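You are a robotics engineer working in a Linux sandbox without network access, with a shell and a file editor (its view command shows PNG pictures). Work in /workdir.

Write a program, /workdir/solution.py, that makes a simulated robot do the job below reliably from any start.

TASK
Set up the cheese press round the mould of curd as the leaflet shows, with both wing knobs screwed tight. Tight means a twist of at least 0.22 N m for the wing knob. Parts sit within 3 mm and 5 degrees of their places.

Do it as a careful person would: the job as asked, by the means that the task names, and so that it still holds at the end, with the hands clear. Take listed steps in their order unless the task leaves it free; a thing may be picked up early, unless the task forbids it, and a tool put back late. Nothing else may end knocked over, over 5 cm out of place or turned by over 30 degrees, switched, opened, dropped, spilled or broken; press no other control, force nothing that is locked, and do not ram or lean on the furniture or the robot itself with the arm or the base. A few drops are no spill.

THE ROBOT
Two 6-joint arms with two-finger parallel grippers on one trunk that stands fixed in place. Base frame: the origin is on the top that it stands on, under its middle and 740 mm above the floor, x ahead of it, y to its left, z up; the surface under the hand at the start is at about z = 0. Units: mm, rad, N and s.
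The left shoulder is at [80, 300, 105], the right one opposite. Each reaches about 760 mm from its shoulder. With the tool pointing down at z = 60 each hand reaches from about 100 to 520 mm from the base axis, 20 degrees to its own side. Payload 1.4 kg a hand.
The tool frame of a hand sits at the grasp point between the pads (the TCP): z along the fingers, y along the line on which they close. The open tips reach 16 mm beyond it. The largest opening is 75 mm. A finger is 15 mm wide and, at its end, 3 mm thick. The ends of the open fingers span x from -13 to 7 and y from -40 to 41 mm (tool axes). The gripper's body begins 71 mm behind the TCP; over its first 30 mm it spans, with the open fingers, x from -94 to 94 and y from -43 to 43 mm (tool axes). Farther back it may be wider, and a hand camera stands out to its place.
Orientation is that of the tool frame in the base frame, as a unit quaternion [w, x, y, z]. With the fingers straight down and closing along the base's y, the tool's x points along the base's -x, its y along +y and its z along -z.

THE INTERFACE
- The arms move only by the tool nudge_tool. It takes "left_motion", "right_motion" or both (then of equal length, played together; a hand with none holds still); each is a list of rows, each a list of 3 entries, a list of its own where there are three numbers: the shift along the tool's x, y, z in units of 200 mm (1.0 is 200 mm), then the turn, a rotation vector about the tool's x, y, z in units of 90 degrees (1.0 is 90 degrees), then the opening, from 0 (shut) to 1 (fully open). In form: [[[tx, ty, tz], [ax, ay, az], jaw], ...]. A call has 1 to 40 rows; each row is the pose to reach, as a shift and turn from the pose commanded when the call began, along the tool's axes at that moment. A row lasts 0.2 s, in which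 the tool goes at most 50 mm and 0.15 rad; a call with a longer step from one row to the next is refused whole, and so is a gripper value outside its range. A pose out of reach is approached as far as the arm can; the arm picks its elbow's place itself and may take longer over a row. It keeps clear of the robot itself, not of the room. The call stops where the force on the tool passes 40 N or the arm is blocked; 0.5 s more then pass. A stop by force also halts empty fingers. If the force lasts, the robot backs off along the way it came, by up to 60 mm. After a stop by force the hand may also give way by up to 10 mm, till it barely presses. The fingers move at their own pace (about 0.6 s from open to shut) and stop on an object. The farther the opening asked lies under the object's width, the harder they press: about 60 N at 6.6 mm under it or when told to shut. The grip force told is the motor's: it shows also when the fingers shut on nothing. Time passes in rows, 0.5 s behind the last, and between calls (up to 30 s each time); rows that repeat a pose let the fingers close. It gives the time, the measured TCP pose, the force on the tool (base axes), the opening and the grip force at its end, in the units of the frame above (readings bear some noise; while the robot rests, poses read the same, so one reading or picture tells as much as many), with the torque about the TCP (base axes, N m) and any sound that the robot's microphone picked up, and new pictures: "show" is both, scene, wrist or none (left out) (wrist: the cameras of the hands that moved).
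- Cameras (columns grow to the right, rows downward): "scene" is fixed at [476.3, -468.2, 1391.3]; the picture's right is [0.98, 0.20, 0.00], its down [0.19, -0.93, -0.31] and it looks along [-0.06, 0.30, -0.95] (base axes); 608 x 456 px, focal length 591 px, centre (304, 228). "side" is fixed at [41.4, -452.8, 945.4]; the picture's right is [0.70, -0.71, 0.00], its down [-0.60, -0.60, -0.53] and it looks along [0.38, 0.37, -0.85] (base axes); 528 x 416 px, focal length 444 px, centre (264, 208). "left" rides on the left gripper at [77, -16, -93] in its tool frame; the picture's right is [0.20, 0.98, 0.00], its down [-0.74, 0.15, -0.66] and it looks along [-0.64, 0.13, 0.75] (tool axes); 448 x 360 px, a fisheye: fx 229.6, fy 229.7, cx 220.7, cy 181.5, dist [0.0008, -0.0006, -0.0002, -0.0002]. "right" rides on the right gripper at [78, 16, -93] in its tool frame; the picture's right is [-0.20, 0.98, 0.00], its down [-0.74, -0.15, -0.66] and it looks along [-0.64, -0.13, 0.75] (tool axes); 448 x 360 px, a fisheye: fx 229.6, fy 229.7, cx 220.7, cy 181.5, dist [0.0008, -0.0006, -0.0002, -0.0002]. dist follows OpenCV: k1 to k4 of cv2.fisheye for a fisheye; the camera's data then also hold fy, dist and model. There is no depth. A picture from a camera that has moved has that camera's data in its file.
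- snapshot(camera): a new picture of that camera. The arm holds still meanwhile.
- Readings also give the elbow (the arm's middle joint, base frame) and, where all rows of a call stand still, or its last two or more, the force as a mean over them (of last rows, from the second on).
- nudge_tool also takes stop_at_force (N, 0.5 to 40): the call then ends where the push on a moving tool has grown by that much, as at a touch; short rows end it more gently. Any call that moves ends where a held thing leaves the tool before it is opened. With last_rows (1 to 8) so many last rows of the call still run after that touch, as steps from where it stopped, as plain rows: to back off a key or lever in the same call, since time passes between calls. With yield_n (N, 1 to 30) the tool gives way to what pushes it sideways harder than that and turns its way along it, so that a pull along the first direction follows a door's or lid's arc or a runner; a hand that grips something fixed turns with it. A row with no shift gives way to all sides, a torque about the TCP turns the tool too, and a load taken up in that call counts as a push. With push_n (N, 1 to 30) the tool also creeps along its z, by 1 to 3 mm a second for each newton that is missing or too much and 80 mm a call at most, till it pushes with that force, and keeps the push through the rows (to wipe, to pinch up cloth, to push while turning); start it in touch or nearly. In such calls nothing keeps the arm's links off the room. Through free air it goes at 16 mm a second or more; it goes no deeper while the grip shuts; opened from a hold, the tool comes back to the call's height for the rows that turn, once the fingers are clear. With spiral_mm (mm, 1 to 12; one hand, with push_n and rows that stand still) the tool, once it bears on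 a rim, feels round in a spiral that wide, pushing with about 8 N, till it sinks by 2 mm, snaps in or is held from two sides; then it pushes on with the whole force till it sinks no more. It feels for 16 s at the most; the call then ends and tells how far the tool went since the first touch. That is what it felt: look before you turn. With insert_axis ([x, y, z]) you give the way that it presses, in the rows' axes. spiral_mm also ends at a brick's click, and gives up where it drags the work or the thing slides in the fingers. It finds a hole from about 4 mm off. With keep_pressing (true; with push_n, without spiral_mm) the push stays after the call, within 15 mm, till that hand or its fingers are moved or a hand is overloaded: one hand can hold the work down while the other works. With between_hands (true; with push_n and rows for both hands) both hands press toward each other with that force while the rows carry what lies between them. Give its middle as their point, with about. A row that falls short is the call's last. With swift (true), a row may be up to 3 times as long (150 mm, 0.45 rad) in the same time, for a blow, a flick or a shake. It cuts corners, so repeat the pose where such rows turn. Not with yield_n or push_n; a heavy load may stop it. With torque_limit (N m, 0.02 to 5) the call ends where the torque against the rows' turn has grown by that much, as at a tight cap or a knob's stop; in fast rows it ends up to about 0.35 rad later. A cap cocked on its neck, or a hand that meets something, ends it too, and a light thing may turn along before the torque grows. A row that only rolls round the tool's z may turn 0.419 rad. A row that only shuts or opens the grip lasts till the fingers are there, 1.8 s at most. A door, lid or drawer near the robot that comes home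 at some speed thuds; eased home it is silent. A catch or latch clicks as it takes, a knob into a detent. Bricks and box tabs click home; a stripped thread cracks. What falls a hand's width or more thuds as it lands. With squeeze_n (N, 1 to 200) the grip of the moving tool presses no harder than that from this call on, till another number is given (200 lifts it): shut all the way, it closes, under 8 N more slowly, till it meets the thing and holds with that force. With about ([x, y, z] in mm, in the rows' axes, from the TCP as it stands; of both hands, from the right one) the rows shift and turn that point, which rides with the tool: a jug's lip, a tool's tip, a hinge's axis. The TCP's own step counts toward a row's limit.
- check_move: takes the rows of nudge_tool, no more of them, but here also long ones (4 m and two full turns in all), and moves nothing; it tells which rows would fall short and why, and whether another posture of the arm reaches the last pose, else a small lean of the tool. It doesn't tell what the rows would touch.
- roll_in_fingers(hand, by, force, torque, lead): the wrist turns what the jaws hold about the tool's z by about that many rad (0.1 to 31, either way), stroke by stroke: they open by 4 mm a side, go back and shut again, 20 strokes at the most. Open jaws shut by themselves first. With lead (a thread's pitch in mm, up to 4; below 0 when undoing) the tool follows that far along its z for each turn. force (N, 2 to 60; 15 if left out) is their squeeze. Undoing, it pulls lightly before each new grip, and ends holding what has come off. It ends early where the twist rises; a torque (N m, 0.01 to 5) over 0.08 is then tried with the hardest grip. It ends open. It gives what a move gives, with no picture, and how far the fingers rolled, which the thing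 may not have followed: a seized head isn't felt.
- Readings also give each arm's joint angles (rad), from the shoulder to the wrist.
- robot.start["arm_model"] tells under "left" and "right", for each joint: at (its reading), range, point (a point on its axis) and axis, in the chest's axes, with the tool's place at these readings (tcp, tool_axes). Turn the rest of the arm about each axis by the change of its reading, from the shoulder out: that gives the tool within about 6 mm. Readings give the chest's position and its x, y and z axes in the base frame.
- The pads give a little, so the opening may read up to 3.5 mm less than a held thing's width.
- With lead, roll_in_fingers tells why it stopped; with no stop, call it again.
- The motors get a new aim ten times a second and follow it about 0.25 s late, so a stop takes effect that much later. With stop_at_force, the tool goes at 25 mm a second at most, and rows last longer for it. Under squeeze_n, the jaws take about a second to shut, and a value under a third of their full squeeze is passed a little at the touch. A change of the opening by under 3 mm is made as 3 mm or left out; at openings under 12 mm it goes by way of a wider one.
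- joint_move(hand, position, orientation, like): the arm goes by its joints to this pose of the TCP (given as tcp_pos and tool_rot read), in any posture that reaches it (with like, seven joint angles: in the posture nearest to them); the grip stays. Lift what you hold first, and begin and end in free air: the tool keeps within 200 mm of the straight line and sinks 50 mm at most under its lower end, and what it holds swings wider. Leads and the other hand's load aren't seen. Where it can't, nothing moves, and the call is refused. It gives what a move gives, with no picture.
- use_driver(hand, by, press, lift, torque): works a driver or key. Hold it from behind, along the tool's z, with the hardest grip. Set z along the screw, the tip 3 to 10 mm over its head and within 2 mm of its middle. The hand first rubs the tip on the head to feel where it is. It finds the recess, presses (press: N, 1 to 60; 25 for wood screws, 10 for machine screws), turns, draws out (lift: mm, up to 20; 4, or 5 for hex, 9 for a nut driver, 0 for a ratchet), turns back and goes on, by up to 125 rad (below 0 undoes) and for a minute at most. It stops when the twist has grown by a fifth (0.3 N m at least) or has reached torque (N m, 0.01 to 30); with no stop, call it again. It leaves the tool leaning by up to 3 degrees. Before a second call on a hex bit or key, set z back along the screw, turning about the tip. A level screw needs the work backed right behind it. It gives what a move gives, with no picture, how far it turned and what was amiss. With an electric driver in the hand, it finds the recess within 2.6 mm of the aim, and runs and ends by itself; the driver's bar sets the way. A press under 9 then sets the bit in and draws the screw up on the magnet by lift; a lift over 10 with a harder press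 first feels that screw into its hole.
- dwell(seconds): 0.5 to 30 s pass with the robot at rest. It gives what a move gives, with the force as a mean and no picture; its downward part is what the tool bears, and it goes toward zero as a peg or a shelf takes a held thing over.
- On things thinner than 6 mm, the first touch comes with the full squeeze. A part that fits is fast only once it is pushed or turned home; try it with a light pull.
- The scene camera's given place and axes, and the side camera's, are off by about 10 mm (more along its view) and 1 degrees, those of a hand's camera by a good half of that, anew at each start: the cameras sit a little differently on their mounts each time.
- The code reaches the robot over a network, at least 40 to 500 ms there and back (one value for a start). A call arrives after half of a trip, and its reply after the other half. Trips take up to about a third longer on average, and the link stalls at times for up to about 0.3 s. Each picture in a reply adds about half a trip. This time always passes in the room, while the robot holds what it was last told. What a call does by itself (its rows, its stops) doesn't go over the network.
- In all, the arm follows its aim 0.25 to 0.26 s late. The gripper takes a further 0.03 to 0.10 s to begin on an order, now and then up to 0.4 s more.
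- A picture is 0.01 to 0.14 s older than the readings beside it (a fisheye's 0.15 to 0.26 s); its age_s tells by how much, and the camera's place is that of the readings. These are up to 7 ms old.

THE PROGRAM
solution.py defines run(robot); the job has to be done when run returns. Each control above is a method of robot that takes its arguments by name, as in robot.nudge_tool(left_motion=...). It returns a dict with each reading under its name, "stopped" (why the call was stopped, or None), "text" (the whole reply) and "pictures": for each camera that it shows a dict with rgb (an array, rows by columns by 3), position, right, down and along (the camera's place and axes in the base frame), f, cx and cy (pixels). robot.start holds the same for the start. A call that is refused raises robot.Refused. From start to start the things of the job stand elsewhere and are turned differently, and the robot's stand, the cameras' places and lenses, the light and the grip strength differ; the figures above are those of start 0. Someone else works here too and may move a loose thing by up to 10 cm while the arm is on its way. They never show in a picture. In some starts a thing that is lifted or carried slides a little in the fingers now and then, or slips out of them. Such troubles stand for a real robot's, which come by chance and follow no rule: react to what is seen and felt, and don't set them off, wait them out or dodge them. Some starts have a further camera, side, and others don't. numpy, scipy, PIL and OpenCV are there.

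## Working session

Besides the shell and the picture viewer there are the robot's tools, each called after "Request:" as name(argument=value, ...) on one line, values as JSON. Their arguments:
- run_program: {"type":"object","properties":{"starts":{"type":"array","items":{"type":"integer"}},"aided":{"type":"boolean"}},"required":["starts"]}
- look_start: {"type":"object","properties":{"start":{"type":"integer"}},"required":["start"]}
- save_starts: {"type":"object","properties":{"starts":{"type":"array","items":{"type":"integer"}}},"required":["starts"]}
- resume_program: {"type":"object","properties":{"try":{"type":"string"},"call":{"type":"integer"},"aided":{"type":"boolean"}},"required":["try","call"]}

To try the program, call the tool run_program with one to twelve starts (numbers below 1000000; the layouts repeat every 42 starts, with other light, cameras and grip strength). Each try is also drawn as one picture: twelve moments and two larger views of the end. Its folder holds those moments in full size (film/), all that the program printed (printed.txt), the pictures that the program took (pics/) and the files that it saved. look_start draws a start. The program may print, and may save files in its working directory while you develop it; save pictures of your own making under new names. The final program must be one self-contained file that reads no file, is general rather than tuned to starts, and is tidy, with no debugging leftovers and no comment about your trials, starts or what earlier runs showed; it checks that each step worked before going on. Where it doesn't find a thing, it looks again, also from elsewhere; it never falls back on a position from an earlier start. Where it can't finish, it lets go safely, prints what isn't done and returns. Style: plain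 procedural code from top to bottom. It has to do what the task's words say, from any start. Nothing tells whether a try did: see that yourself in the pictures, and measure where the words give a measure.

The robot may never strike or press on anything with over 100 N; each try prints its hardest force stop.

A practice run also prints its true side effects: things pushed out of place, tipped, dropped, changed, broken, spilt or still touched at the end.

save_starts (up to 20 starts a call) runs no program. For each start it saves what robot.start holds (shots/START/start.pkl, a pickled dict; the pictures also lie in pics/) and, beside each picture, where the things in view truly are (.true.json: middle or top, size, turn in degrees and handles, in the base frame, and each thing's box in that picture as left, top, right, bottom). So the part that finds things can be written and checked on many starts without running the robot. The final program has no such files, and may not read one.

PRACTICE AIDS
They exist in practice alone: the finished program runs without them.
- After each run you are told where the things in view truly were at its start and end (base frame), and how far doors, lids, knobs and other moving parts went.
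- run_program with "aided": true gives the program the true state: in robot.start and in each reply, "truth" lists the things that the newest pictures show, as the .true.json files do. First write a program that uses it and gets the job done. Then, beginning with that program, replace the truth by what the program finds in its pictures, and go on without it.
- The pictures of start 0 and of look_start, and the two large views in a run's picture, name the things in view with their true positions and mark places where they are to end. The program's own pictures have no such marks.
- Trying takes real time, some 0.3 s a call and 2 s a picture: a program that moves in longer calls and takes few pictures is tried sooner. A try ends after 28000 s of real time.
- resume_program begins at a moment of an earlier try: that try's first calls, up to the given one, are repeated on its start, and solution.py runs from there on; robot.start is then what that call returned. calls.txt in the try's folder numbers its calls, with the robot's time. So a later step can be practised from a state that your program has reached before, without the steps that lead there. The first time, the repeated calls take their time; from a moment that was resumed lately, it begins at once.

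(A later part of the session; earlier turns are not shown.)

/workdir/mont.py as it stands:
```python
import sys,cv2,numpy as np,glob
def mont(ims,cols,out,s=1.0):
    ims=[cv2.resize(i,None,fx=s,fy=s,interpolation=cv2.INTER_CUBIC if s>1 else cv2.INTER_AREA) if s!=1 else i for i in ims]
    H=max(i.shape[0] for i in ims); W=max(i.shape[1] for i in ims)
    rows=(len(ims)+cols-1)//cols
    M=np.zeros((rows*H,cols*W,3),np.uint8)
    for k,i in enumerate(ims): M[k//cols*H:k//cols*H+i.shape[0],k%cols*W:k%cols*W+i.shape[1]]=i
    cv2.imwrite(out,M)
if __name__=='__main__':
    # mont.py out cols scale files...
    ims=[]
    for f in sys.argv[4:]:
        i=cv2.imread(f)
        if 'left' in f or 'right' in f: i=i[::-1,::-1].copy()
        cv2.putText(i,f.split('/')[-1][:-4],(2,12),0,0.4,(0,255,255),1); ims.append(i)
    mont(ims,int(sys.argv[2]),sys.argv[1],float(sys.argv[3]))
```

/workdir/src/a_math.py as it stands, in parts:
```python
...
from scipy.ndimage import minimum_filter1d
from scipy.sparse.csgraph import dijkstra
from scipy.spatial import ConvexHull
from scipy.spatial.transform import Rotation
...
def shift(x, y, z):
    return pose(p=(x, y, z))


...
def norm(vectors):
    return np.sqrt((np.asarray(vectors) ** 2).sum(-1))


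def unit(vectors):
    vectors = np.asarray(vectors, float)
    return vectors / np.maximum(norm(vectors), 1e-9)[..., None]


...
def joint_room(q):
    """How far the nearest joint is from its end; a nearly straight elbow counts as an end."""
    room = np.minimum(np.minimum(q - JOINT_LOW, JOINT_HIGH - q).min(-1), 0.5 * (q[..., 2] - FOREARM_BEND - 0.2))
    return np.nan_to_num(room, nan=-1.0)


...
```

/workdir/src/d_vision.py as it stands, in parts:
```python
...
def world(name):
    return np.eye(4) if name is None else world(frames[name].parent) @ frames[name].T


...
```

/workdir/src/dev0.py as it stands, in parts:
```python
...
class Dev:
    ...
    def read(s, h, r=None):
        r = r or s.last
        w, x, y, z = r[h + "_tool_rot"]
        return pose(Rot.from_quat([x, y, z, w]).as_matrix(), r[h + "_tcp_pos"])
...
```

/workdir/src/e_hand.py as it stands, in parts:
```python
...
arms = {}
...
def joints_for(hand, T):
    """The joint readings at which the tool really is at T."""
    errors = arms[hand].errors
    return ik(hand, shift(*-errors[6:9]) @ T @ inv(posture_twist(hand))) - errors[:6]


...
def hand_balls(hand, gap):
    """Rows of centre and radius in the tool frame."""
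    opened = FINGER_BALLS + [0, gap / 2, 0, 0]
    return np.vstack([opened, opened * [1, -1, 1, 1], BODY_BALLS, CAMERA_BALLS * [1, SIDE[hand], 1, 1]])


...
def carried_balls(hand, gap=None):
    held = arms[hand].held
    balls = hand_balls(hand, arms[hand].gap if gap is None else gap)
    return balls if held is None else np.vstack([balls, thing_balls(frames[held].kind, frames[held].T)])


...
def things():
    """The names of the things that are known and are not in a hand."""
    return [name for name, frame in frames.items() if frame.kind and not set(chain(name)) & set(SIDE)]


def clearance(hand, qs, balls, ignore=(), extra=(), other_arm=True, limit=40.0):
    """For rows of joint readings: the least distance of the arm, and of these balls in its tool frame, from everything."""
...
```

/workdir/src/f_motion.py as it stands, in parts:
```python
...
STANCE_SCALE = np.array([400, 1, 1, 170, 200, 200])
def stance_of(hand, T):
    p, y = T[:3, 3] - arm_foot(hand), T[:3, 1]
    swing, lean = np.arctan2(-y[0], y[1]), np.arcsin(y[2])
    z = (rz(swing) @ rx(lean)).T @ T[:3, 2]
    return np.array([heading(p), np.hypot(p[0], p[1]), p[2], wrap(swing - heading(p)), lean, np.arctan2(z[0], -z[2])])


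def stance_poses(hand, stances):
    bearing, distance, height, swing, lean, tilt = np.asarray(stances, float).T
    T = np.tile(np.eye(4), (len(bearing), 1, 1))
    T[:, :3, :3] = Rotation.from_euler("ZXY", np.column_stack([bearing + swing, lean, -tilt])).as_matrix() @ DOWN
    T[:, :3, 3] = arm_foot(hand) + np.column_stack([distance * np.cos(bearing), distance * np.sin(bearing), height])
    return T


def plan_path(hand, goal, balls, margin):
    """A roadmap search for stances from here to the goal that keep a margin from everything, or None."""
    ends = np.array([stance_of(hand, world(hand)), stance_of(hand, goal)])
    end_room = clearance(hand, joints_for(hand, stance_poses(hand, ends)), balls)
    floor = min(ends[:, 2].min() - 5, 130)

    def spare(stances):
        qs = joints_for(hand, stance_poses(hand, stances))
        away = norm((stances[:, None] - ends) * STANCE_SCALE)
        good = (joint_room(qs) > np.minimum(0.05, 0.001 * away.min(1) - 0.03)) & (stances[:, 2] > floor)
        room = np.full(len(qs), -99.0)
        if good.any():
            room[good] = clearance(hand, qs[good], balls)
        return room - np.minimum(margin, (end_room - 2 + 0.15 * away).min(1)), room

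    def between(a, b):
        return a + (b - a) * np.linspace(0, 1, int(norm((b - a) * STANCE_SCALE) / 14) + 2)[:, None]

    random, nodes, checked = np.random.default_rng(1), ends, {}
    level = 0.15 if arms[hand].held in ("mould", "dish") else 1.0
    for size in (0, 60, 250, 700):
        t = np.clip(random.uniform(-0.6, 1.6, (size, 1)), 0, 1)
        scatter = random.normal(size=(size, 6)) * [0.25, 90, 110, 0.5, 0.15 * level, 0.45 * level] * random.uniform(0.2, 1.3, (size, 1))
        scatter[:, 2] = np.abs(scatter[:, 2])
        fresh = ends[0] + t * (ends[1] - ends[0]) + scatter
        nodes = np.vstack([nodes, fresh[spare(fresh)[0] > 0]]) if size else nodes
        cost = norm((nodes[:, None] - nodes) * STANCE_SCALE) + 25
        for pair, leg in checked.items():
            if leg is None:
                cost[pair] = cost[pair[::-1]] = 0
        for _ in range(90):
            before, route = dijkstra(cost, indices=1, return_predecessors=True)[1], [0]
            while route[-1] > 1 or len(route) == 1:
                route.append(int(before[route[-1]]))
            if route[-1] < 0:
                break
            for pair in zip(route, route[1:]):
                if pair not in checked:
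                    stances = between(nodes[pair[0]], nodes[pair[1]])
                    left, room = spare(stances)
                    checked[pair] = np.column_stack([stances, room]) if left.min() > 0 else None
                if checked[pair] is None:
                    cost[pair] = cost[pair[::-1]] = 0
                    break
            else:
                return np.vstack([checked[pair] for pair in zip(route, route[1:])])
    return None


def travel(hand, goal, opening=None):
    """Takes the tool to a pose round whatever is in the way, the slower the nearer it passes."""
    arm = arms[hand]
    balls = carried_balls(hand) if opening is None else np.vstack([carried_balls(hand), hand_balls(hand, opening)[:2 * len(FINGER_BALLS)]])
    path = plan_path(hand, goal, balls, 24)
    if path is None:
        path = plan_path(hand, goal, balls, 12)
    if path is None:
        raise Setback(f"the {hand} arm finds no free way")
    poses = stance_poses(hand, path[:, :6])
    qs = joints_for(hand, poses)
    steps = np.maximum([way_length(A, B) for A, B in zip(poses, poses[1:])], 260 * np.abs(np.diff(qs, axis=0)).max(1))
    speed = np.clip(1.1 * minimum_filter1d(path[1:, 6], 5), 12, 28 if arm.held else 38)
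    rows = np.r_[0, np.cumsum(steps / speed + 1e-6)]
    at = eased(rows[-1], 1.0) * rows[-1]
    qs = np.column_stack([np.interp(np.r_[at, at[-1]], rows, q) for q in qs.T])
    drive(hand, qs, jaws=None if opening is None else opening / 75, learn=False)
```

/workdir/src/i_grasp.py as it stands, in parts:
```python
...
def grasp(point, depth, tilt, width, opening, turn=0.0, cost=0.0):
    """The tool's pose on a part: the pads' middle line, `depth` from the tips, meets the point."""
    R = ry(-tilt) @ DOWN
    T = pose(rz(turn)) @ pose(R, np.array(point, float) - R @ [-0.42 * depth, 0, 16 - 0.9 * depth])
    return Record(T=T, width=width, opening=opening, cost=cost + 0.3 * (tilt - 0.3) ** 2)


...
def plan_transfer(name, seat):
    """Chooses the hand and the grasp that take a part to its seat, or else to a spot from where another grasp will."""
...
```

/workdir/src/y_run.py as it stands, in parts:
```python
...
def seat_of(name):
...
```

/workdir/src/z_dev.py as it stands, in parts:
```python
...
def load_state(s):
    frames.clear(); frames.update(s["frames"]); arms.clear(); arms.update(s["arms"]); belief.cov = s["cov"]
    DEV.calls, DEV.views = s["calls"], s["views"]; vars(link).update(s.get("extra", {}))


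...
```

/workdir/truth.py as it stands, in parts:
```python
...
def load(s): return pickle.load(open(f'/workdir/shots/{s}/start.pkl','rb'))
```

Request:
run_program(starts=[5,28], aided=true)

```text
start 5: the program crashed; ended at 18 s after 14 calls; force stops 0; side effects: cp tray is still touched; picture: runs/013_start5/film.png
truly, at the start (base frame, mm): cheese press base middle [394.0, 92.0, 112.0], turned -87.0 degrees; whey dish middle [225.0, 300.0, 11.0], turned -94.0 degrees; curd mould middle [291.0, -304.0, 36.0], turned -18.0 degrees; follower disc middle [306.0, -148.0, 23.0], turned -172.0 degrees; pusher block middle [426.0, -206.0, 13.0], turned -47.0 degrees; wooden pressing bar middle [139.0, 2.0, 16.0], turned 90.0 degrees; gauge pin middle [486.0, 291.0, 53.0], turned -87.0 degrees; press spring middle [326.0, 485.0, 19.0], turned 36.0 degrees; press spring middle [200.0, 437.0, 19.0], turned -175.0 degrees; metal cross bar middle [245.0, 69.0, 19.0], turned -92.0 degrees; nylon washer middle [424.0, 438.0, 23.0], turned -87.0 degrees; nylon washer middle [426.0, 388.0, 23.0], turned -87.0 degrees; wing knob middle [133.0, -150.0, 10.0], turned 17.0 degrees; wing knob middle [40.0, -149.0, 10.0], turned 95.0 degrees; peg board middle [455.0, 364.0, 18.0], turned -87.0 degrees; leaflet middle [606.0, -221.0, 133.0], turned -90.0 degrees
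truly, at the end (base frame, mm): cheese press base middle [394.0, 92.0, 112.0], turned -87.0 degrees; whey dish middle [231.0, 298.0, 40.0], turned -91.0 degrees; curd mould middle [291.0, -304.0, 36.0], turned -18.0 degrees; follower disc middle [306.0, -148.0, 23.0], turned -172.0 degrees; pusher block middle [426.0, -206.0, 13.0], turned -47.0 degrees; wooden pressing bar middle [139.0, 2.0, 16.0], turned 90.0 degrees; gauge pin middle [486.0, 291.0, 53.0], turned -87.0 degrees; press spring middle [326.0, 485.0, 19.0], turned 36.0 degrees; press spring middle [200.0, 437.0, 19.0], turned -175.0 degrees; metal cross bar middle [245.0, 69.0, 19.0], turned -92.0 degrees; nylon washer middle [424.0, 438.0, 23.0], turned -87.0 degrees; nylon washer middle [426.0, 388.0, 23.0], turned -87.0 degrees; wing knob middle [133.0, -150.0, 10.0], turned 17.0 degrees; wing knob middle [40.0, -149.0, 10.0], turned 95.0 degrees; peg board middle [455.0, 364.0, 18.0], turned -87.0 degrees; bar rest middle [212.0, 71.0, 7.0], turned -92.0 degrees
[0 0s 0c] ['base', 'dish', 'mould', 'follower', 'block', 'wooden_bar', 'pin', 'spring 1', 'spring 2', 'metal_bar', 'washer 1', 'washer 2', 'knob 1', 'knob 2', 'board', 'leaflet', 'rest']
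[1 0s 1c] look 1 left 6 {'base': 0.33, 'spring 1': 0.39}
[2 0s 1c] look 2 right 4 {}
[2 0s 1c] ===== dish checkpoint 2
[2 0s 1c] plan dish left cost 1.48 tilt 10 [-52.79  25.17  26.46] None
[5 7s 2c] look 3 left 9 {'dish': 0.56}
[7 9s 2c] look 4 left 9 {'dish': 0.48, 'washer 1': 0.37}
[12 16s 2c] closed dish 1.4 [-0.74  0.49 -0.2 ]
[13 18s 2c] lifted dish 1.4 bias [ 0.12 -0.01 -0.13 -0.44 -0.02 -0.24]
[14 18s 3c] look 5 left 10 {'dish': 0.45}
[14 18s 3c] place dish cost 0.59 drop 0.0
Traceback (most recent call last):
  File "solution.py", line 1513, in run
    place(hand, name, seat)
    ~~~~~^^^^^^^^^^^^^^^^^^
  File "solution.py", line 1430, in place
    tool, drop, cameras = lower_into(hand, name, seat)
                          ~~~~~~~~~~^^^^^^^^^^^^^^^^^^
  File "solution.py", line 1375, in lower_into
    travel(hand, tool(seat.entry() + 25))
    ~~~~~~^^^^^^^^^^^^^^^^^^^^^^^^^^^^^^^
  File "solution.py", line 974, in travel
    raise Setback(f"the {hand} arm finds no free way")
<run_path>.Setback: the left arm finds no free way

start 28: the program crashed; ended at 55 s after 33 calls; force stops 0; side effects: none; picture: runs/013_start28/film.png
truly, at the start (base frame, mm): cheese press base middle [483.0, 197.0, 112.0], turned 2.0 degrees; whey dish middle [271.0, 333.0, 11.0], turned -91.0 degrees; curd mould middle [336.0, -65.0, 36.0], turned -52.0 degrees; follower disc middle [479.0, -79.0, 23.0], turned -169.0 degrees; pusher block middle [484.0, -184.0, 13.0], turned -165.0 degrees; wooden pressing bar middle [194.0, 137.0, 17.0], turned -104.0 degrees; gauge pin middle [514.0, 351.0, 53.0], turned -76.0 degrees; press spring middle [322.0, 473.0, 19.0], turned -151.0 degrees; press spring middle [454.0, 394.0, 29.0], turned 23.0 degrees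; metal cross bar middle [313.0, 142.0, 19.0], turned -88.0 degrees; nylon washer middle [422.0, 483.0, 23.0], turned -76.0 degrees; nylon washer middle [435.0, 434.0, 23.0], turned -76.0 degrees; wing knob middle [281.0, -299.0, 10.0], turned 125.0 degrees; wing knob middle [104.0, -146.0, 10.0], turned 27.0 degrees; peg board middle [468.0, 417.0, 18.0], turned -76.0 degrees; bar rest middle [280.0, 141.0, 7.0], turned -88.0 degrees
truly, at the end (base frame, mm): cheese press base middle [483.0, 197.0, 112.0], turned 2.0 degrees; whey dish middle [482.0, 203.0, 41.0], turned 180.0 degrees; curd mould middle [336.0, -65.0, 36.0], turned -52.0 degrees; follower disc middle [479.0, -79.0, 23.0], turned -169.0 degrees; pusher block middle [484.0, -184.0, 13.0], turned -165.0 degrees; wooden pressing bar middle [194.0, 137.0, 17.0], turned -104.0 degrees; gauge pin middle [514.0, 351.0, 53.0], turned -76.0 degrees; press spring middle [322.0, 473.0, 19.0], turned -151.0 degrees; press spring middle [454.0, 394.0, 29.0], turned 23.0 degrees; metal cross bar middle [313.0, 142.0, 19.0], turned -88.0 degrees; nylon washer middle [422.0, 483.0, 23.0], turned -76.0 degrees; nylon washer middle [435.0, 434.0, 23.0], turned -76.0 degrees; wing knob middle [281.0, -299.0, 10.0], turned 125.0 degrees; wing knob middle [104.0, -146.0, 10.0], turned 27.0 degrees; peg board middle [468.0, 417.0, 18.0], turned -76.0 degrees; bar rest middle [280.0, 141.0, 7.0], turned -88.0 degrees
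[0 0s 0c] ['base', 'dish', 'mould', 'follower', 'block', 'wooden_bar', 'pin', 'spring 1', 'spring 2', 'metal_bar', 'washer 1', 'washer 2', 'knob 1', 'knob 2', 'board', 'rest']
[1 0s 1c] look 1 left 9 {}
[2 0s 1c] look 2 right 2 {}
[2 0s 1c] ===== dish checkpoint 2
[2 0s 1c] plan dish left cost 1.47 tilt 28 [-36.39 -46.06  24.67] None
[5 9s 2c] look 3 left 9 {'dish': 0.65}
[7 12s 2c] look 4 left 8 {'dish': 0.62}
[11 19s 2c] closed dish 2.9 [-0.19 -1.06  0.99]
[12 21s 2c] lifted dish 2.9 bias [ 0.06 -0.29 -0.1  -0.12 -0.02  0.04]
[13 21s 2c] look 5 left 8 {'dish': 0.6}
[13 21s 2c] place dish cost 0.62 drop 0.0
[15 28s 3c] look 6 left 6 {'dish': 0.5}
[17 31s 3c] look 7 left 6 {'base': 0.5, 'dish': 0.51}
[20 35s 3c] lined up 4.0 [[0.6, 0.0, 7.0]]
[21 35s 3c] look 8 left 6 {'base': 0.48, 'dish': 0.51}
[22 37s 3c] lined up 0.6 [[0.4, 0.0, 6.9]]
[26 43s 3c] sunk [[1.4, 0.5, -1.6]] [0.2, 0.4, -0.2]
[27 48s 3c] sunk [[0.5, 0.2, -3.3]] [1.6, 0.5, 0.9]
[28 49s 4c] lowered [ 0.68 -0.51  1.03] [0.8, 0.7, -0.5]
[29 50s 4c] seated [1.59 0.3  0.76] [1.8, 0.7, 3.3]
[33 55s 4c] look 9 left 6 {'dish': 0.6}
[33 55s 4c] placed dish [-0.27 -1.64 25.73] seat z 27.8
[33 55s 4c]   truth base [483.0, 197.0, 112.0] [0.0, 224.0] 2.0 0
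[33 55s 4c]   truth dish [482.0, 203.0, 41.0] [30.0, 51.0] 180.0 0
[33 55s 4c]   mine [483.87 194.12  27.51] base [484.1  195.72   1.78] 2.4
[33 55s 4c] ===== mould checkpoint 33
[33 55s 4c] plan mould left cost 1.12 tilt 35 [-5.66 42.5  68.28] None
Traceback (most recent call last):
  File "solution.py", line 1512, in run
    hand = fetch(name, seat)
  File "solution.py", line 1468, in fetch
    pick(name, plan)
    ~~~~^^^^^^^^^^^^
  File "solution.py", line 1292, in pick
    travel(hand, standoffs[np.r_[good[:-1], True].argmax()], max(grip.opening, 50))
    ~~~~~~^^^^^^^^^^^^^^^^^^^^^^^^^^^^^^^^^^^^^^^^^^^^^^^^^^^^^^^^^^^^^^^^^^^^^^^^^
  File "solution.py", line 974, in travel
    raise Setback(f"the {hand} arm finds no free way")
<run_path>.Setback: the left arm finds no free way
```

View /workdir/runs/013_start28/film.png

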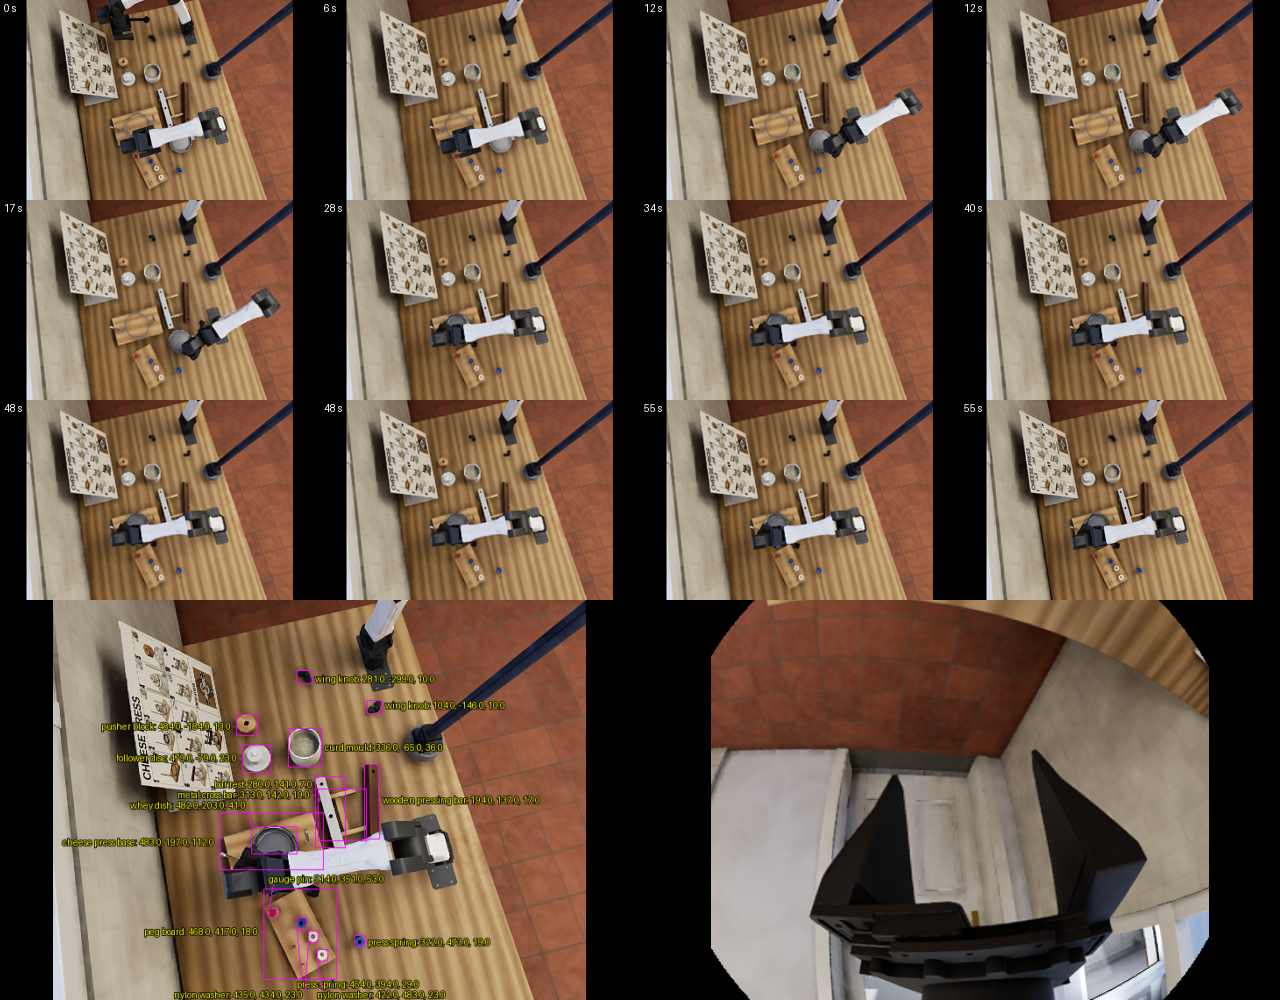

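```bash
cd /workdir && cat show.py && python3 show.py 013_start28 3,4,5,6,7,9 1.5 3
```

```text
from dev import *
# show.py run ids [scale] [cols] [raw]
run=glob.glob(f'runs/{sys.argv[1]}*')[0]; ids=[]
for a in sys.argv[2].split(','): ids+=list(range(int(a.split('-')[0]),int(a.split('-')[-1])+1))
sc=float(sys.argv[3]) if len(sys.argv)>3 else 1.3; cols=int(sys.argv[4]) if len(sys.argv)>4 else 3; ims=[]
for i in ids:
    f=glob.glob(f'{run}/dbg/{i:03d}_*.pkl')
    if not f: continue
    v,d=load_look(f[0]); names=[n for n,fr in frames.items() if fr.kind and fr.kind!='palm'] if len(sys.argv)<6 else []
    im=draw(v,names,sc,v.picture['rgb'],colours={n:(0,0,255) for n,a in d['found'].items() if a<SEEN}); cv2.putText(im,os.path.basename(f[0])[:-4],(3,14),0,.5,(0,255,255)); ims.append(im)
mont(ims,cols,'v/a.png')
```

View /workdir/v/a.png

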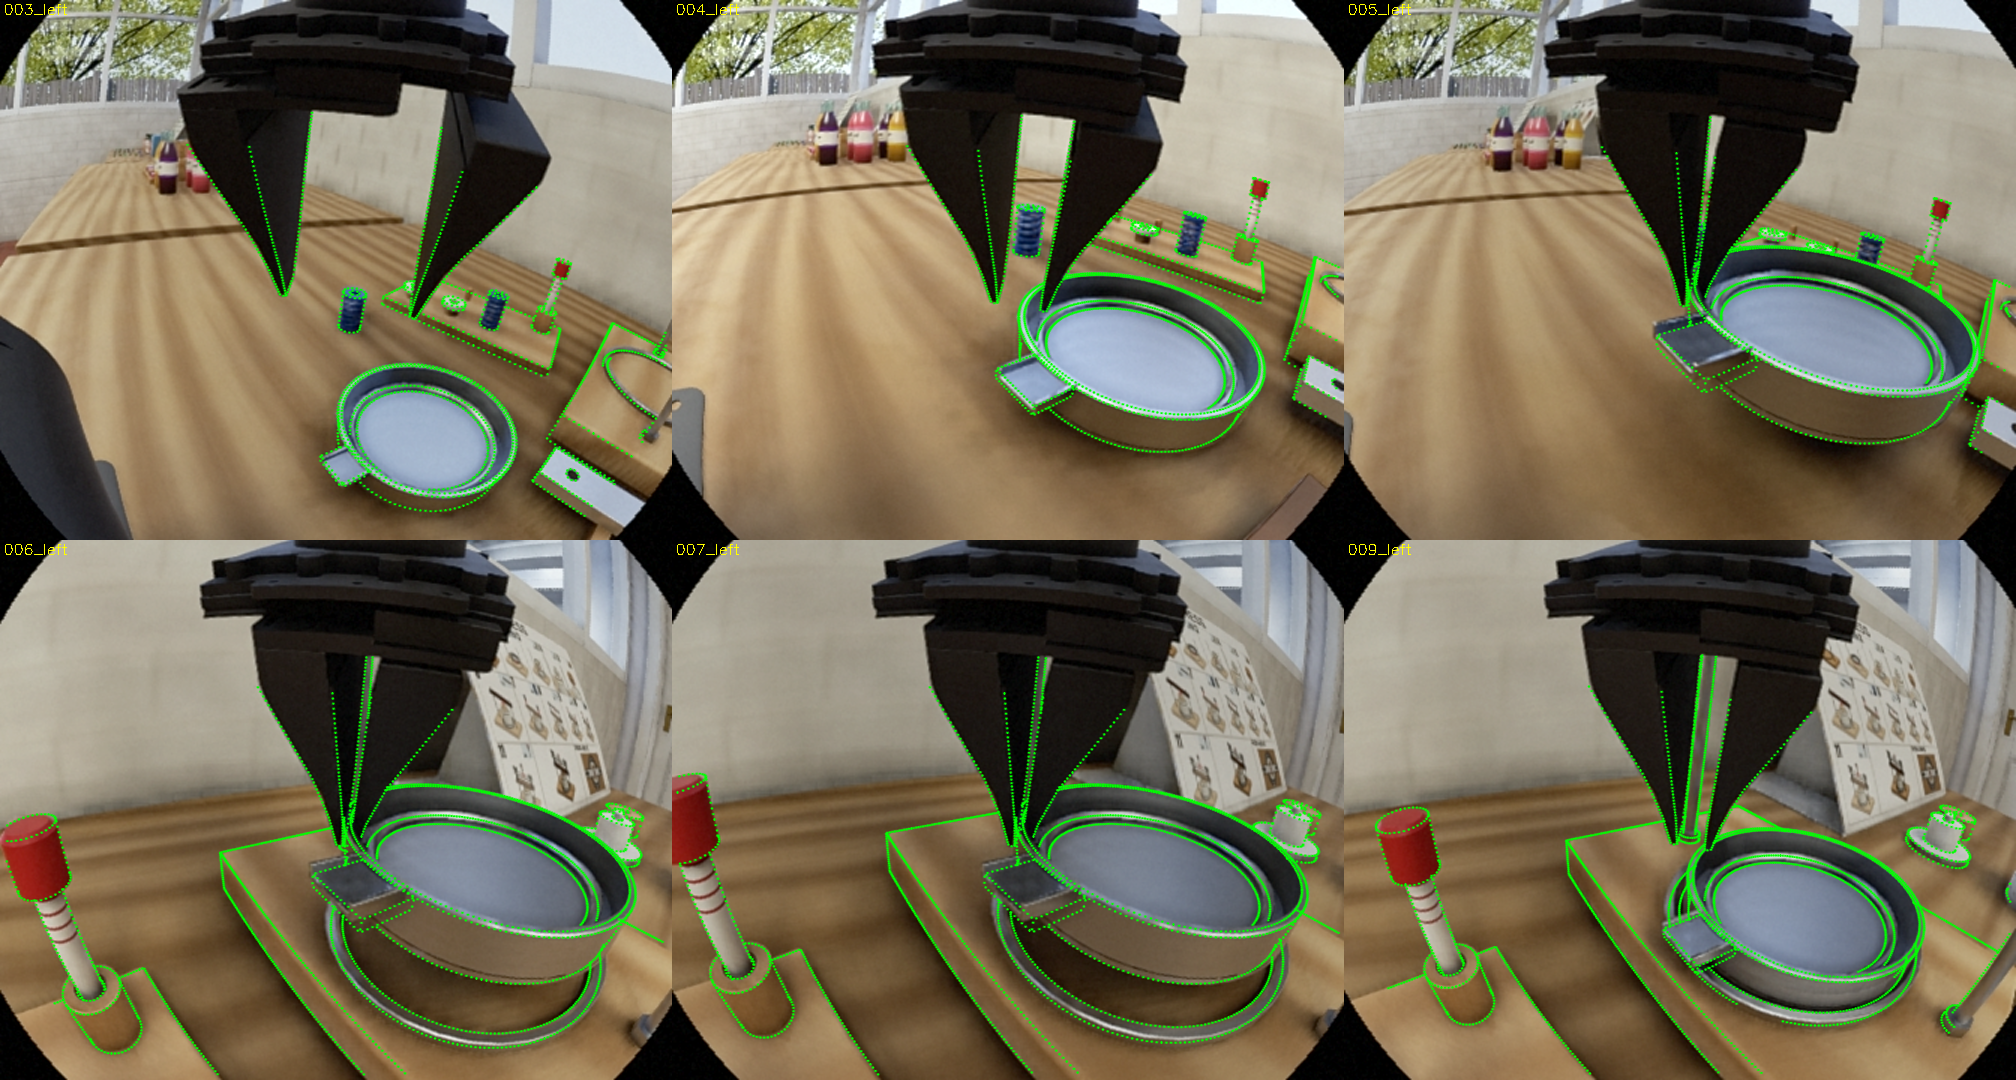

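```bash
cd /workdir && cat > t2.py <<'E'
from dev import *
c=pickle.load(open('runs/013_start28/ck/33.pkl','rb')); load_state(c['state'])
def who(hand,q,balls):
    out={}
    allt=things()
    base=clearance(hand,q[None],balls,allt,other_arm=False)[0]; out['fixed']=base; out['other']=clearance(hand,q[None],balls,allt)[0]
    for n in allt:
        v=clearance(hand,q[None],balls,[m for m in allt if m!=n],other_arm=False)[0]
        if v<base: out[n]=v
    return {k:round(float(v),1) for k,v in out.items()}
h='left'
print(stance_of(h,world(h)), who(h,arms[h].q,carried_balls(h)), who(h,arms[h].q,hand_balls(h,50)))
seat=seat_of('mould'); p=plan_transfer('mould',seat)
T=world('mould')@p.symmetry@p.grasp.T; G=shift(0,0,25)@T@shift(0,0,-85)
print(stance_of(h,G),who(h,joints_for(h,G),hand_balls(h,50)),joints_for(h,G))
a,b=stance_of(h,world(h)),stance_of(h,G)
for t in np.linspace(0,1,11):
    q=joints_for(h,stance_poses(h,[a+t*(b-a)]))[0]; print(t,joint_room(q),who(h,q,hand_balls(h,50)))
print(np.abs(stance_poses(h,[a])[0]-world(h)).max())
E
OMP_NUM_THREADS=1 python3 t2.py
```

```text
[ -0.11 449.49  85.23  -0.65  -0.     0.47] {'fixed': 40.0, 'other': 40.0, 'base': 27.1, 'dish': 21.7} {'fixed': 40.0, 'other': 40.0, 'base': 27.1, 'dish': 21.8}
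[ -0.86 394.48 162.91   0.21   0.     0.61] {'fixed': 40.0, 'other': 40.0} [0.89 0.09 1.64 0.82 1.73 0.15]
0.0 0.46143459537510445 {'fixed': 40.0, 'other': 40.0, 'base': 27.1, 'dish': 21.8}
0.1 0.48674348982639004 {'fixed': 40.0, 'other': 40.0, 'base': 14.6, 'dish': 29.3}
0.2 0.5097611243273196 {'fixed': 40.0, 'other': 40.0, 'base': 24.7}
0.30000000000000004 0.5304106809664483 {'fixed': 40.0, 'other': 40.0, 'base': 6.1}
0.4 0.548605730594276 {'fixed': 40.0, 'other': 40.0, 'base': -0.3}
0.5 0.5642538482290619 {'fixed': 40.0, 'other': 40.0, 'base': 32.0}
0.6000000000000001 0.577258836000854 {'fixed': 40.0, 'other': 40.0}
0.7000000000000001 0.5875218656628588 {'fixed': 40.0, 'other': 40.0}
0.8 0.5949416722911292 {'fixed': 40.0, 'other': 40.0}
0.9 0.5994138059733385 {'fixed': 40.0, 'other': 40.0}
1.0 0.6008288819678671 {'fixed': 40.0, 'other': 40.0}
3.3306690738754696e-16
```

```bash
cd /workdir && python3 - <<'E'
p='src/f_motion.py'; s=open(p).read()
a=s.index('def plan_path'); b=s.index('def travel')
new='''def plan_path(hand, goal, balls, margin):
    """Grows two trees of stances, from here and from the goal, till they meet. Returns a path that keeps a margin from
    everything, as rows of stance and clearance, or None."""
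    ends = np.array([stance_of(hand, world(hand)), stance_of(hand, goal)]) * STANCE_SCALE
    end_room = clearance(hand, joints_for(hand, stance_poses(hand, ends / STANCE_SCALE)), balls)
    floor = min(ends[:, 2].min() - 5, 130)
    sway = np.array([120, 110, 130, 110, 30, 90]) * ([1, 1, 1, 1, 0.3, 0.3] if arms[hand].held in ("mould", "dish") else np.ones(6))
    random = np.random.default_rng(1)

    def free(points):
        qs = joints_for(hand, stance_poses(hand, points / STANCE_SCALE))
        away = norm(points[:, None] - ends)
        good = (joint_room(qs) > np.minimum(0.05, 0.001 * away.min(1) - 0.03)) & (points[:, 2] > floor)
        if good.any():
            good[good] = clearance(hand, qs[good], balls, limit=margin + 1) > np.minimum(margin, (end_room - 2 + 0.12 * away[good]).min(1))
        return good

    def between(a, b):
        return a + (b - a) * np.linspace(0, 1, int(norm(b - a) / 12) + 2)[:, None]

    def shortened(path):
        for _ in range(40):
            i, j = np.sort(random.choice(len(path), 2, replace=False))
            leg = between(path[i], path[j])
            if norm(path[j] - path[i]) < 0.97 * norm(np.diff(path[i:j + 1], axis=0)).sum() and free(leg).all():
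                path = np.vstack([path[:i], leg, path[j + 1:]])
        qs = joints_for(hand, stance_poses(hand, path / STANCE_SCALE))
        return np.column_stack([path / STANCE_SCALE, clearance(hand, qs, balls)])

    trees, tried = [[ends[:1]], [ends[1:]]], set()
    for _ in range(40):
        tips = [np.array([branch[-1] for branch in tree]) for tree in trees]
        gaps = norm(tips[0][:, None] - tips[1])
        pairs = [divmod(k, len(tips[1])) for k in np.argsort(gaps.ravel())[:len(tried) + 4].tolist()]
        for i, j in [pair for pair in pairs if pair not in tried][:4]:
            tried.add((i, j))
            bridge = between(tips[0][i], tips[1][j])
            if free(bridge).all():
                return shortened(np.vstack([trees[0][i][:-1], bridge, trees[1][j][-2::-1]]))
        for tree, nodes, others in zip(trees, tips, tips[::-1]):
            aims = np.vstack([nodes[random.integers(len(nodes), size=16)], others[random.integers(len(others), size=8)]])
            aims += random.normal(size=aims.shape) * sway + [0, 0, 40, 0, 0, 0]
            aims[:, 4:] = np.clip(aims[:, 4:], ends[:, 4:].min(0) - 2 * sway[4:], ends[:, 4:].max(0) + 2 * sway[4:])
            roots = norm(aims[:, None] - nodes).argmin(1)
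            shoots = nodes[roots, None] + unit(aims - nodes[roots])[:, None] * (12 * np.arange(1, 9)[:, None])
            lengths = free(shoots.reshape(-1, 6)).reshape(len(aims), -1).cumprod(1).sum(1)
            tree += [np.vstack([tree[root], shoot[:n]]) for root, shoot, n in zip(roots, shoots, lengths) if n]
    return None


'''
s=s[:a]+new+s[b:]
open(p,'w').write(s)
p='src/a_math.py'; s=open(p).read()
s=s.replace('from scipy.sparse.csgraph import dijkstra\n','')
open(p,'w').write(s)
E
cat >> t2.py <<'E'
for m in (24,12):
    t0=time.process_time(); P=plan_path(h,G,hand_balls(h,50),m); print(m,None if P is None else len(P),time.process_time()-t0)
    if P is not None: print(P[::4])
t0=time.process_time(); qs=np.tile(arms[h].q,(200,1)); clearance(h,qs,hand_balls(h,50)); print(time.process_time()-t0,len(hand_balls(h,50)))
E
OMP_NUM_THREADS=1 python3 t2.py | tail -40
```

```text
[ -0.86 394.48 162.91   0.21   0.     0.61] {'fixed': 40.0, 'other': 40.0} [0.89 0.09 1.64 0.82 1.73 0.15]
0.0 0.46143459537510445 {'fixed': 40.0, 'other': 40.0, 'base': 27.1, 'dish': 21.8}
0.1 0.48674348982639004 {'fixed': 40.0, 'other': 40.0, 'base': 14.6, 'dish': 29.3}
0.2 0.5097611243273196 {'fixed': 40.0, 'other': 40.0, 'base': 24.7}
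0.30000000000000004 0.5304106809664483 {'fixed': 40.0, 'other': 40.0, 'base': 6.1}
0.4 0.548605730594276 {'fixed': 40.0, 'other': 40.0, 'base': -0.3}
0.5 0.5642538482290619 {'fixed': 40.0, 'other': 40.0, 'base': 32.0}
0.6000000000000001 0.577258836000854 {'fixed': 40.0, 'other': 40.0}
0.7000000000000001 0.5875218656628588 {'fixed': 40.0, 'other': 40.0}
0.8 0.5949416722911292 {'fixed': 40.0, 'other': 40.0}
0.9 0.5994138059733385 {'fixed': 40.0, 'other': 40.0}
1.0 0.6008288819678671 {'fixed': 40.0, 'other': 40.0}
3.3306690738754696e-16
24 43 0.11011947999999999
[[ -0.11 449.49  85.23  -0.65  -0.     0.47  21.84]
 [ -0.18 440.32  98.54  -0.71   0.06   0.62  28.28]
 [ -0.26 454.81 106.93  -0.77   0.06   0.63  27.54]
 [ -0.33 481.13 112.85  -0.83   0.02   0.56  29.05]
 [ -0.42 501.78 112.95  -0.79   0.01   0.53  40.  ]
 [ -0.51 512.49 110.85  -0.65   0.01   0.56  34.46]
 [ -0.58 513.65 118.08  -0.5   -0.02   0.59  40.  ]
 [ -0.64 488.87 128.1   -0.33  -0.02   0.59  40.  ]
 [ -0.7  464.09 138.12  -0.17  -0.02   0.6   40.  ]
 [ -0.77 439.31 148.14  -0.    -0.02   0.6   40.  ]
 [ -0.83 409.13 156.44   0.14  -0.01   0.6   40.  ]]
12 50 0.16569635000000005
[[ -0.11 449.49  85.23  -0.65  -0.     0.47  21.84]
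 [ -0.07 420.53 113.39  -0.65  -0.03   0.47  40.  ]
 [ -0.07 385.92 135.62  -0.63  -0.04   0.5   40.  ]
 [ -0.1  349.9  157.07  -0.57  -0.04   0.56  21.6 ]
 [ -0.14 320.11 177.93  -0.48  -0.03   0.6   21.65]
 [ -0.2  302.74 194.1   -0.35  -0.03   0.64  29.62]
 [ -0.29 303.97 197.91  -0.18  -0.01   0.65  32.6 ]
 [ -0.38 305.19 201.73  -0.01   0.01   0.66  19.17]
 [ -0.47 315.84 198.5    0.08   0.03   0.63  18.19]
 [ -0.56 335.9  188.23   0.09   0.04   0.58  37.91]
 [ -0.65 356.61 175.91   0.09   0.04   0.53  40.  ]
 [ -0.73 379.27 157.44   0.07   0.02   0.52  40.  ]
 [ -0.83 391.44 161.82   0.18   0.     0.59  40.  ]]
0.012514109999999912 175
```

```bash
cd /workdir && cat fit3.py
```

```text
from dev import *
import dev
# Gauss-Newton on model dimensions, with a free camera pose per picture and intrinsics per camera
F=[f for f in pickle.load(open('fit1.pkl','rb')) if f['n']>350 and f['sc']>0.43]
_L={}
def pic(f):
    if f['run'] not in _L: _L.clear(); _L[f['run']]=pickle.load(open(f['run']+'/pics.pkl','rb'))
    return _L[f['run']][f['i']]['pic']
def epts(edges,eye):
    centre, direction, radius = edges[:, :3], edges[:, 3:6], edges[:, 6:7]
    to_eye = eye - centre
    to_eye -= direction * (to_eye * direction).sum(1, keepdims=True)
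    sine = np.minimum(np.abs(radius) / np.maximum(norm(to_eye), 1e-6)[:, None], 1)
    return centre + radius * np.sqrt(1 - sine ** 2) * np.cross(direction, unit(to_eye)) + np.abs(radius) * sine * unit(to_eye)
def derivs(D,keys):
    M=build_models(D); out={k:[] for k in M}
    for j,key in enumerate(keys):
        for e in(0.004,-0.004,0.001):
            M2=build_models({**D,key:D[key]+e})
            if all(M2[k].edges.shape==M[k].edges.shape and np.abs(M2[k].edges-M[k].edges).max(initial=0)<0.1 for k in M): break
        else: print('no deriv',key); continue
        for k in M:
            if np.abs(M2[k].edges-M[k].edges).max(initial=0)>1e-9: out[k].append((j,M2[k].edges,e))
    return M,out
def run(F,keys,reaches,prior=3.0,intr=True,verbose=True):
    cams=sorted({(f.get('s'),f['h']) for f in F}); nk=len(keys); N=nk+4*len(cams); I=np.zeros(4*len(cams)); D0=dict(D)
    for reach in reaches:
        M,dv=derivs(D,keys); MODELS.update(M)
        H=np.zeros((N,N)); g=np.zeros(N); back=[]; tot=[]
        for f in F:
            clear(); names=f['put']() if 'put' in f else put_truth(f['things']); h=f['h']
            add_hand(h,f['q'],f['gap']); frames[h].T=f['C']@inv(frames[h+' camera'].T); v=make_view(h+' camera',pic(f))
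            ci=4*cams.index((f.get('s'),h)); v.f=v.f*(1+I[ci]*0.01); v.centre=v.centre+I[ci+1:ci+3]
            C=f['C']; Hp=np.zeros((N+6,N+6)); gp=np.zeros(N+6)
            for nme in names:
                kind=frames[nme].kind; T=world(nme); A=inv(C)@T; eye=inv(A)[:3,3]; E=M[kind].edges
                st=max(1,int(round(1.5/(EDGE_STEP*v.f/max(norm(M[kind].middle-eye),40))))); idx=np.arange(0,len(E),st)
                P=epts(E[idx],eye); keep=in_picture(v,project(v,apply(A,P))); 
                if keep.sum()<6: continue
                keep[keep]=~hidden(C[:3,3],apply(T,P[keep])); idx=idx[keep]; P=P[keep]
                if len(idx)<6: continue
                loc=apply(A,P); px=project(v,loc); sl=np.stack([(project(v,loc+0.01*a)-px)/0.01 for a in np.eye(3)],-1)
                tg=np.einsum('nij,nj->ni',sl,E[idx,3:6]@A[:3,:3].T); nr=unit(tg)[:,::-1]*[1,-1]; ns=np.einsum('ni,nij->nj',nr,sl)
                off,fo=nearest_edges(v,px,nr,reach); w=E[idx,7]*fo/(1+(off/reach)**2)**2; w/=0.6**2*(1+w.sum()/100)
                J=np.zeros((len(idx),N+6)); J[:,N:N+3]=-ns; J[:,N+3:]=-np.cross(loc,ns)
                for j,E2,e in dv[kind]: J[:,j]=((epts(E2[idx],eye)-P)@A[:3,:3].T*ns).sum(1)/e
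                if intr:
                    d=px-v.centre; J[:,nk+ci]=(d*nr).sum(1)*0.01; J[:,nk+ci+1:nk+ci+3]=nr
                    J[:,nk+ci+3]=0
                Hp+=(J.T*w)@J; gp+=(J.T*w)@off; tot.append((kind,np.average(fo*np.exp(-.5*(off/.9)**2),weights=E[idx,7]),np.sqrt(np.average(off**2,weights=w+1e-12))))
            Hi=np.linalg.inv(Hp[N:,N:]+np.diag([.01]*3+[100]*3))
            H+=Hp[:N,:N]-Hp[:N,N:]@Hi@Hp[N:,:N]; g+=gp[:N]-Hp[:N,N:]@Hi@gp[N:]; back.append((Hi,Hp[N:,:N],gp[N:]))
        H[:nk,:nk]+=np.eye(nk)/prior**2; g[:nk]-=np.array([D[k]-D0[k] for k in keys])/prior**2; H[nk:,nk:]+=np.eye(N-nk); g[nk:]-=I
        Cv=np.linalg.inv(H); x=Cv@g
        for k,d in zip(keys,x): D[k]+=1.3*d
        I+=x[nk:]
        for f,(Hi,B,gp) in zip(F,back):
            d=Hi@(gp-B@x); f['C']=f['C']@pose(rot(d[3:]),d[:3])
    MODELS.update(build_models(D))
    print(' '.join(f"{k}={D[k]:.2f}({np.sqrt(Cv[j,j]):.2f})" for j,k in enumerate(keys)))
    print({k:(round(np.mean([t[1] for t in tot if t[0]==k]),2),round(np.mean([t[2] for t in tot if t[0]==k]),2)) for k in sorted({t[0] for t in tot})})
    if intr: print(I.reshape(-1,4)[:,:3].T)
if __name__=='__main__':
    keys=[k for k in D if not k.startswith('f_')]
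    D.update(ringR=63.,ringz=25.)
    run(F,keys,[2,2,1.5,1.5,1,1,1,0.8,0.8])
    pickle.dump(F,open('fit1b.pkl','wb')); json.dump(D,open('D.json','w'))
```

```bash
cd /workdir && python3 show.py 013_start28 6,9 2.3 2 raw
```

```text
(no output)
```

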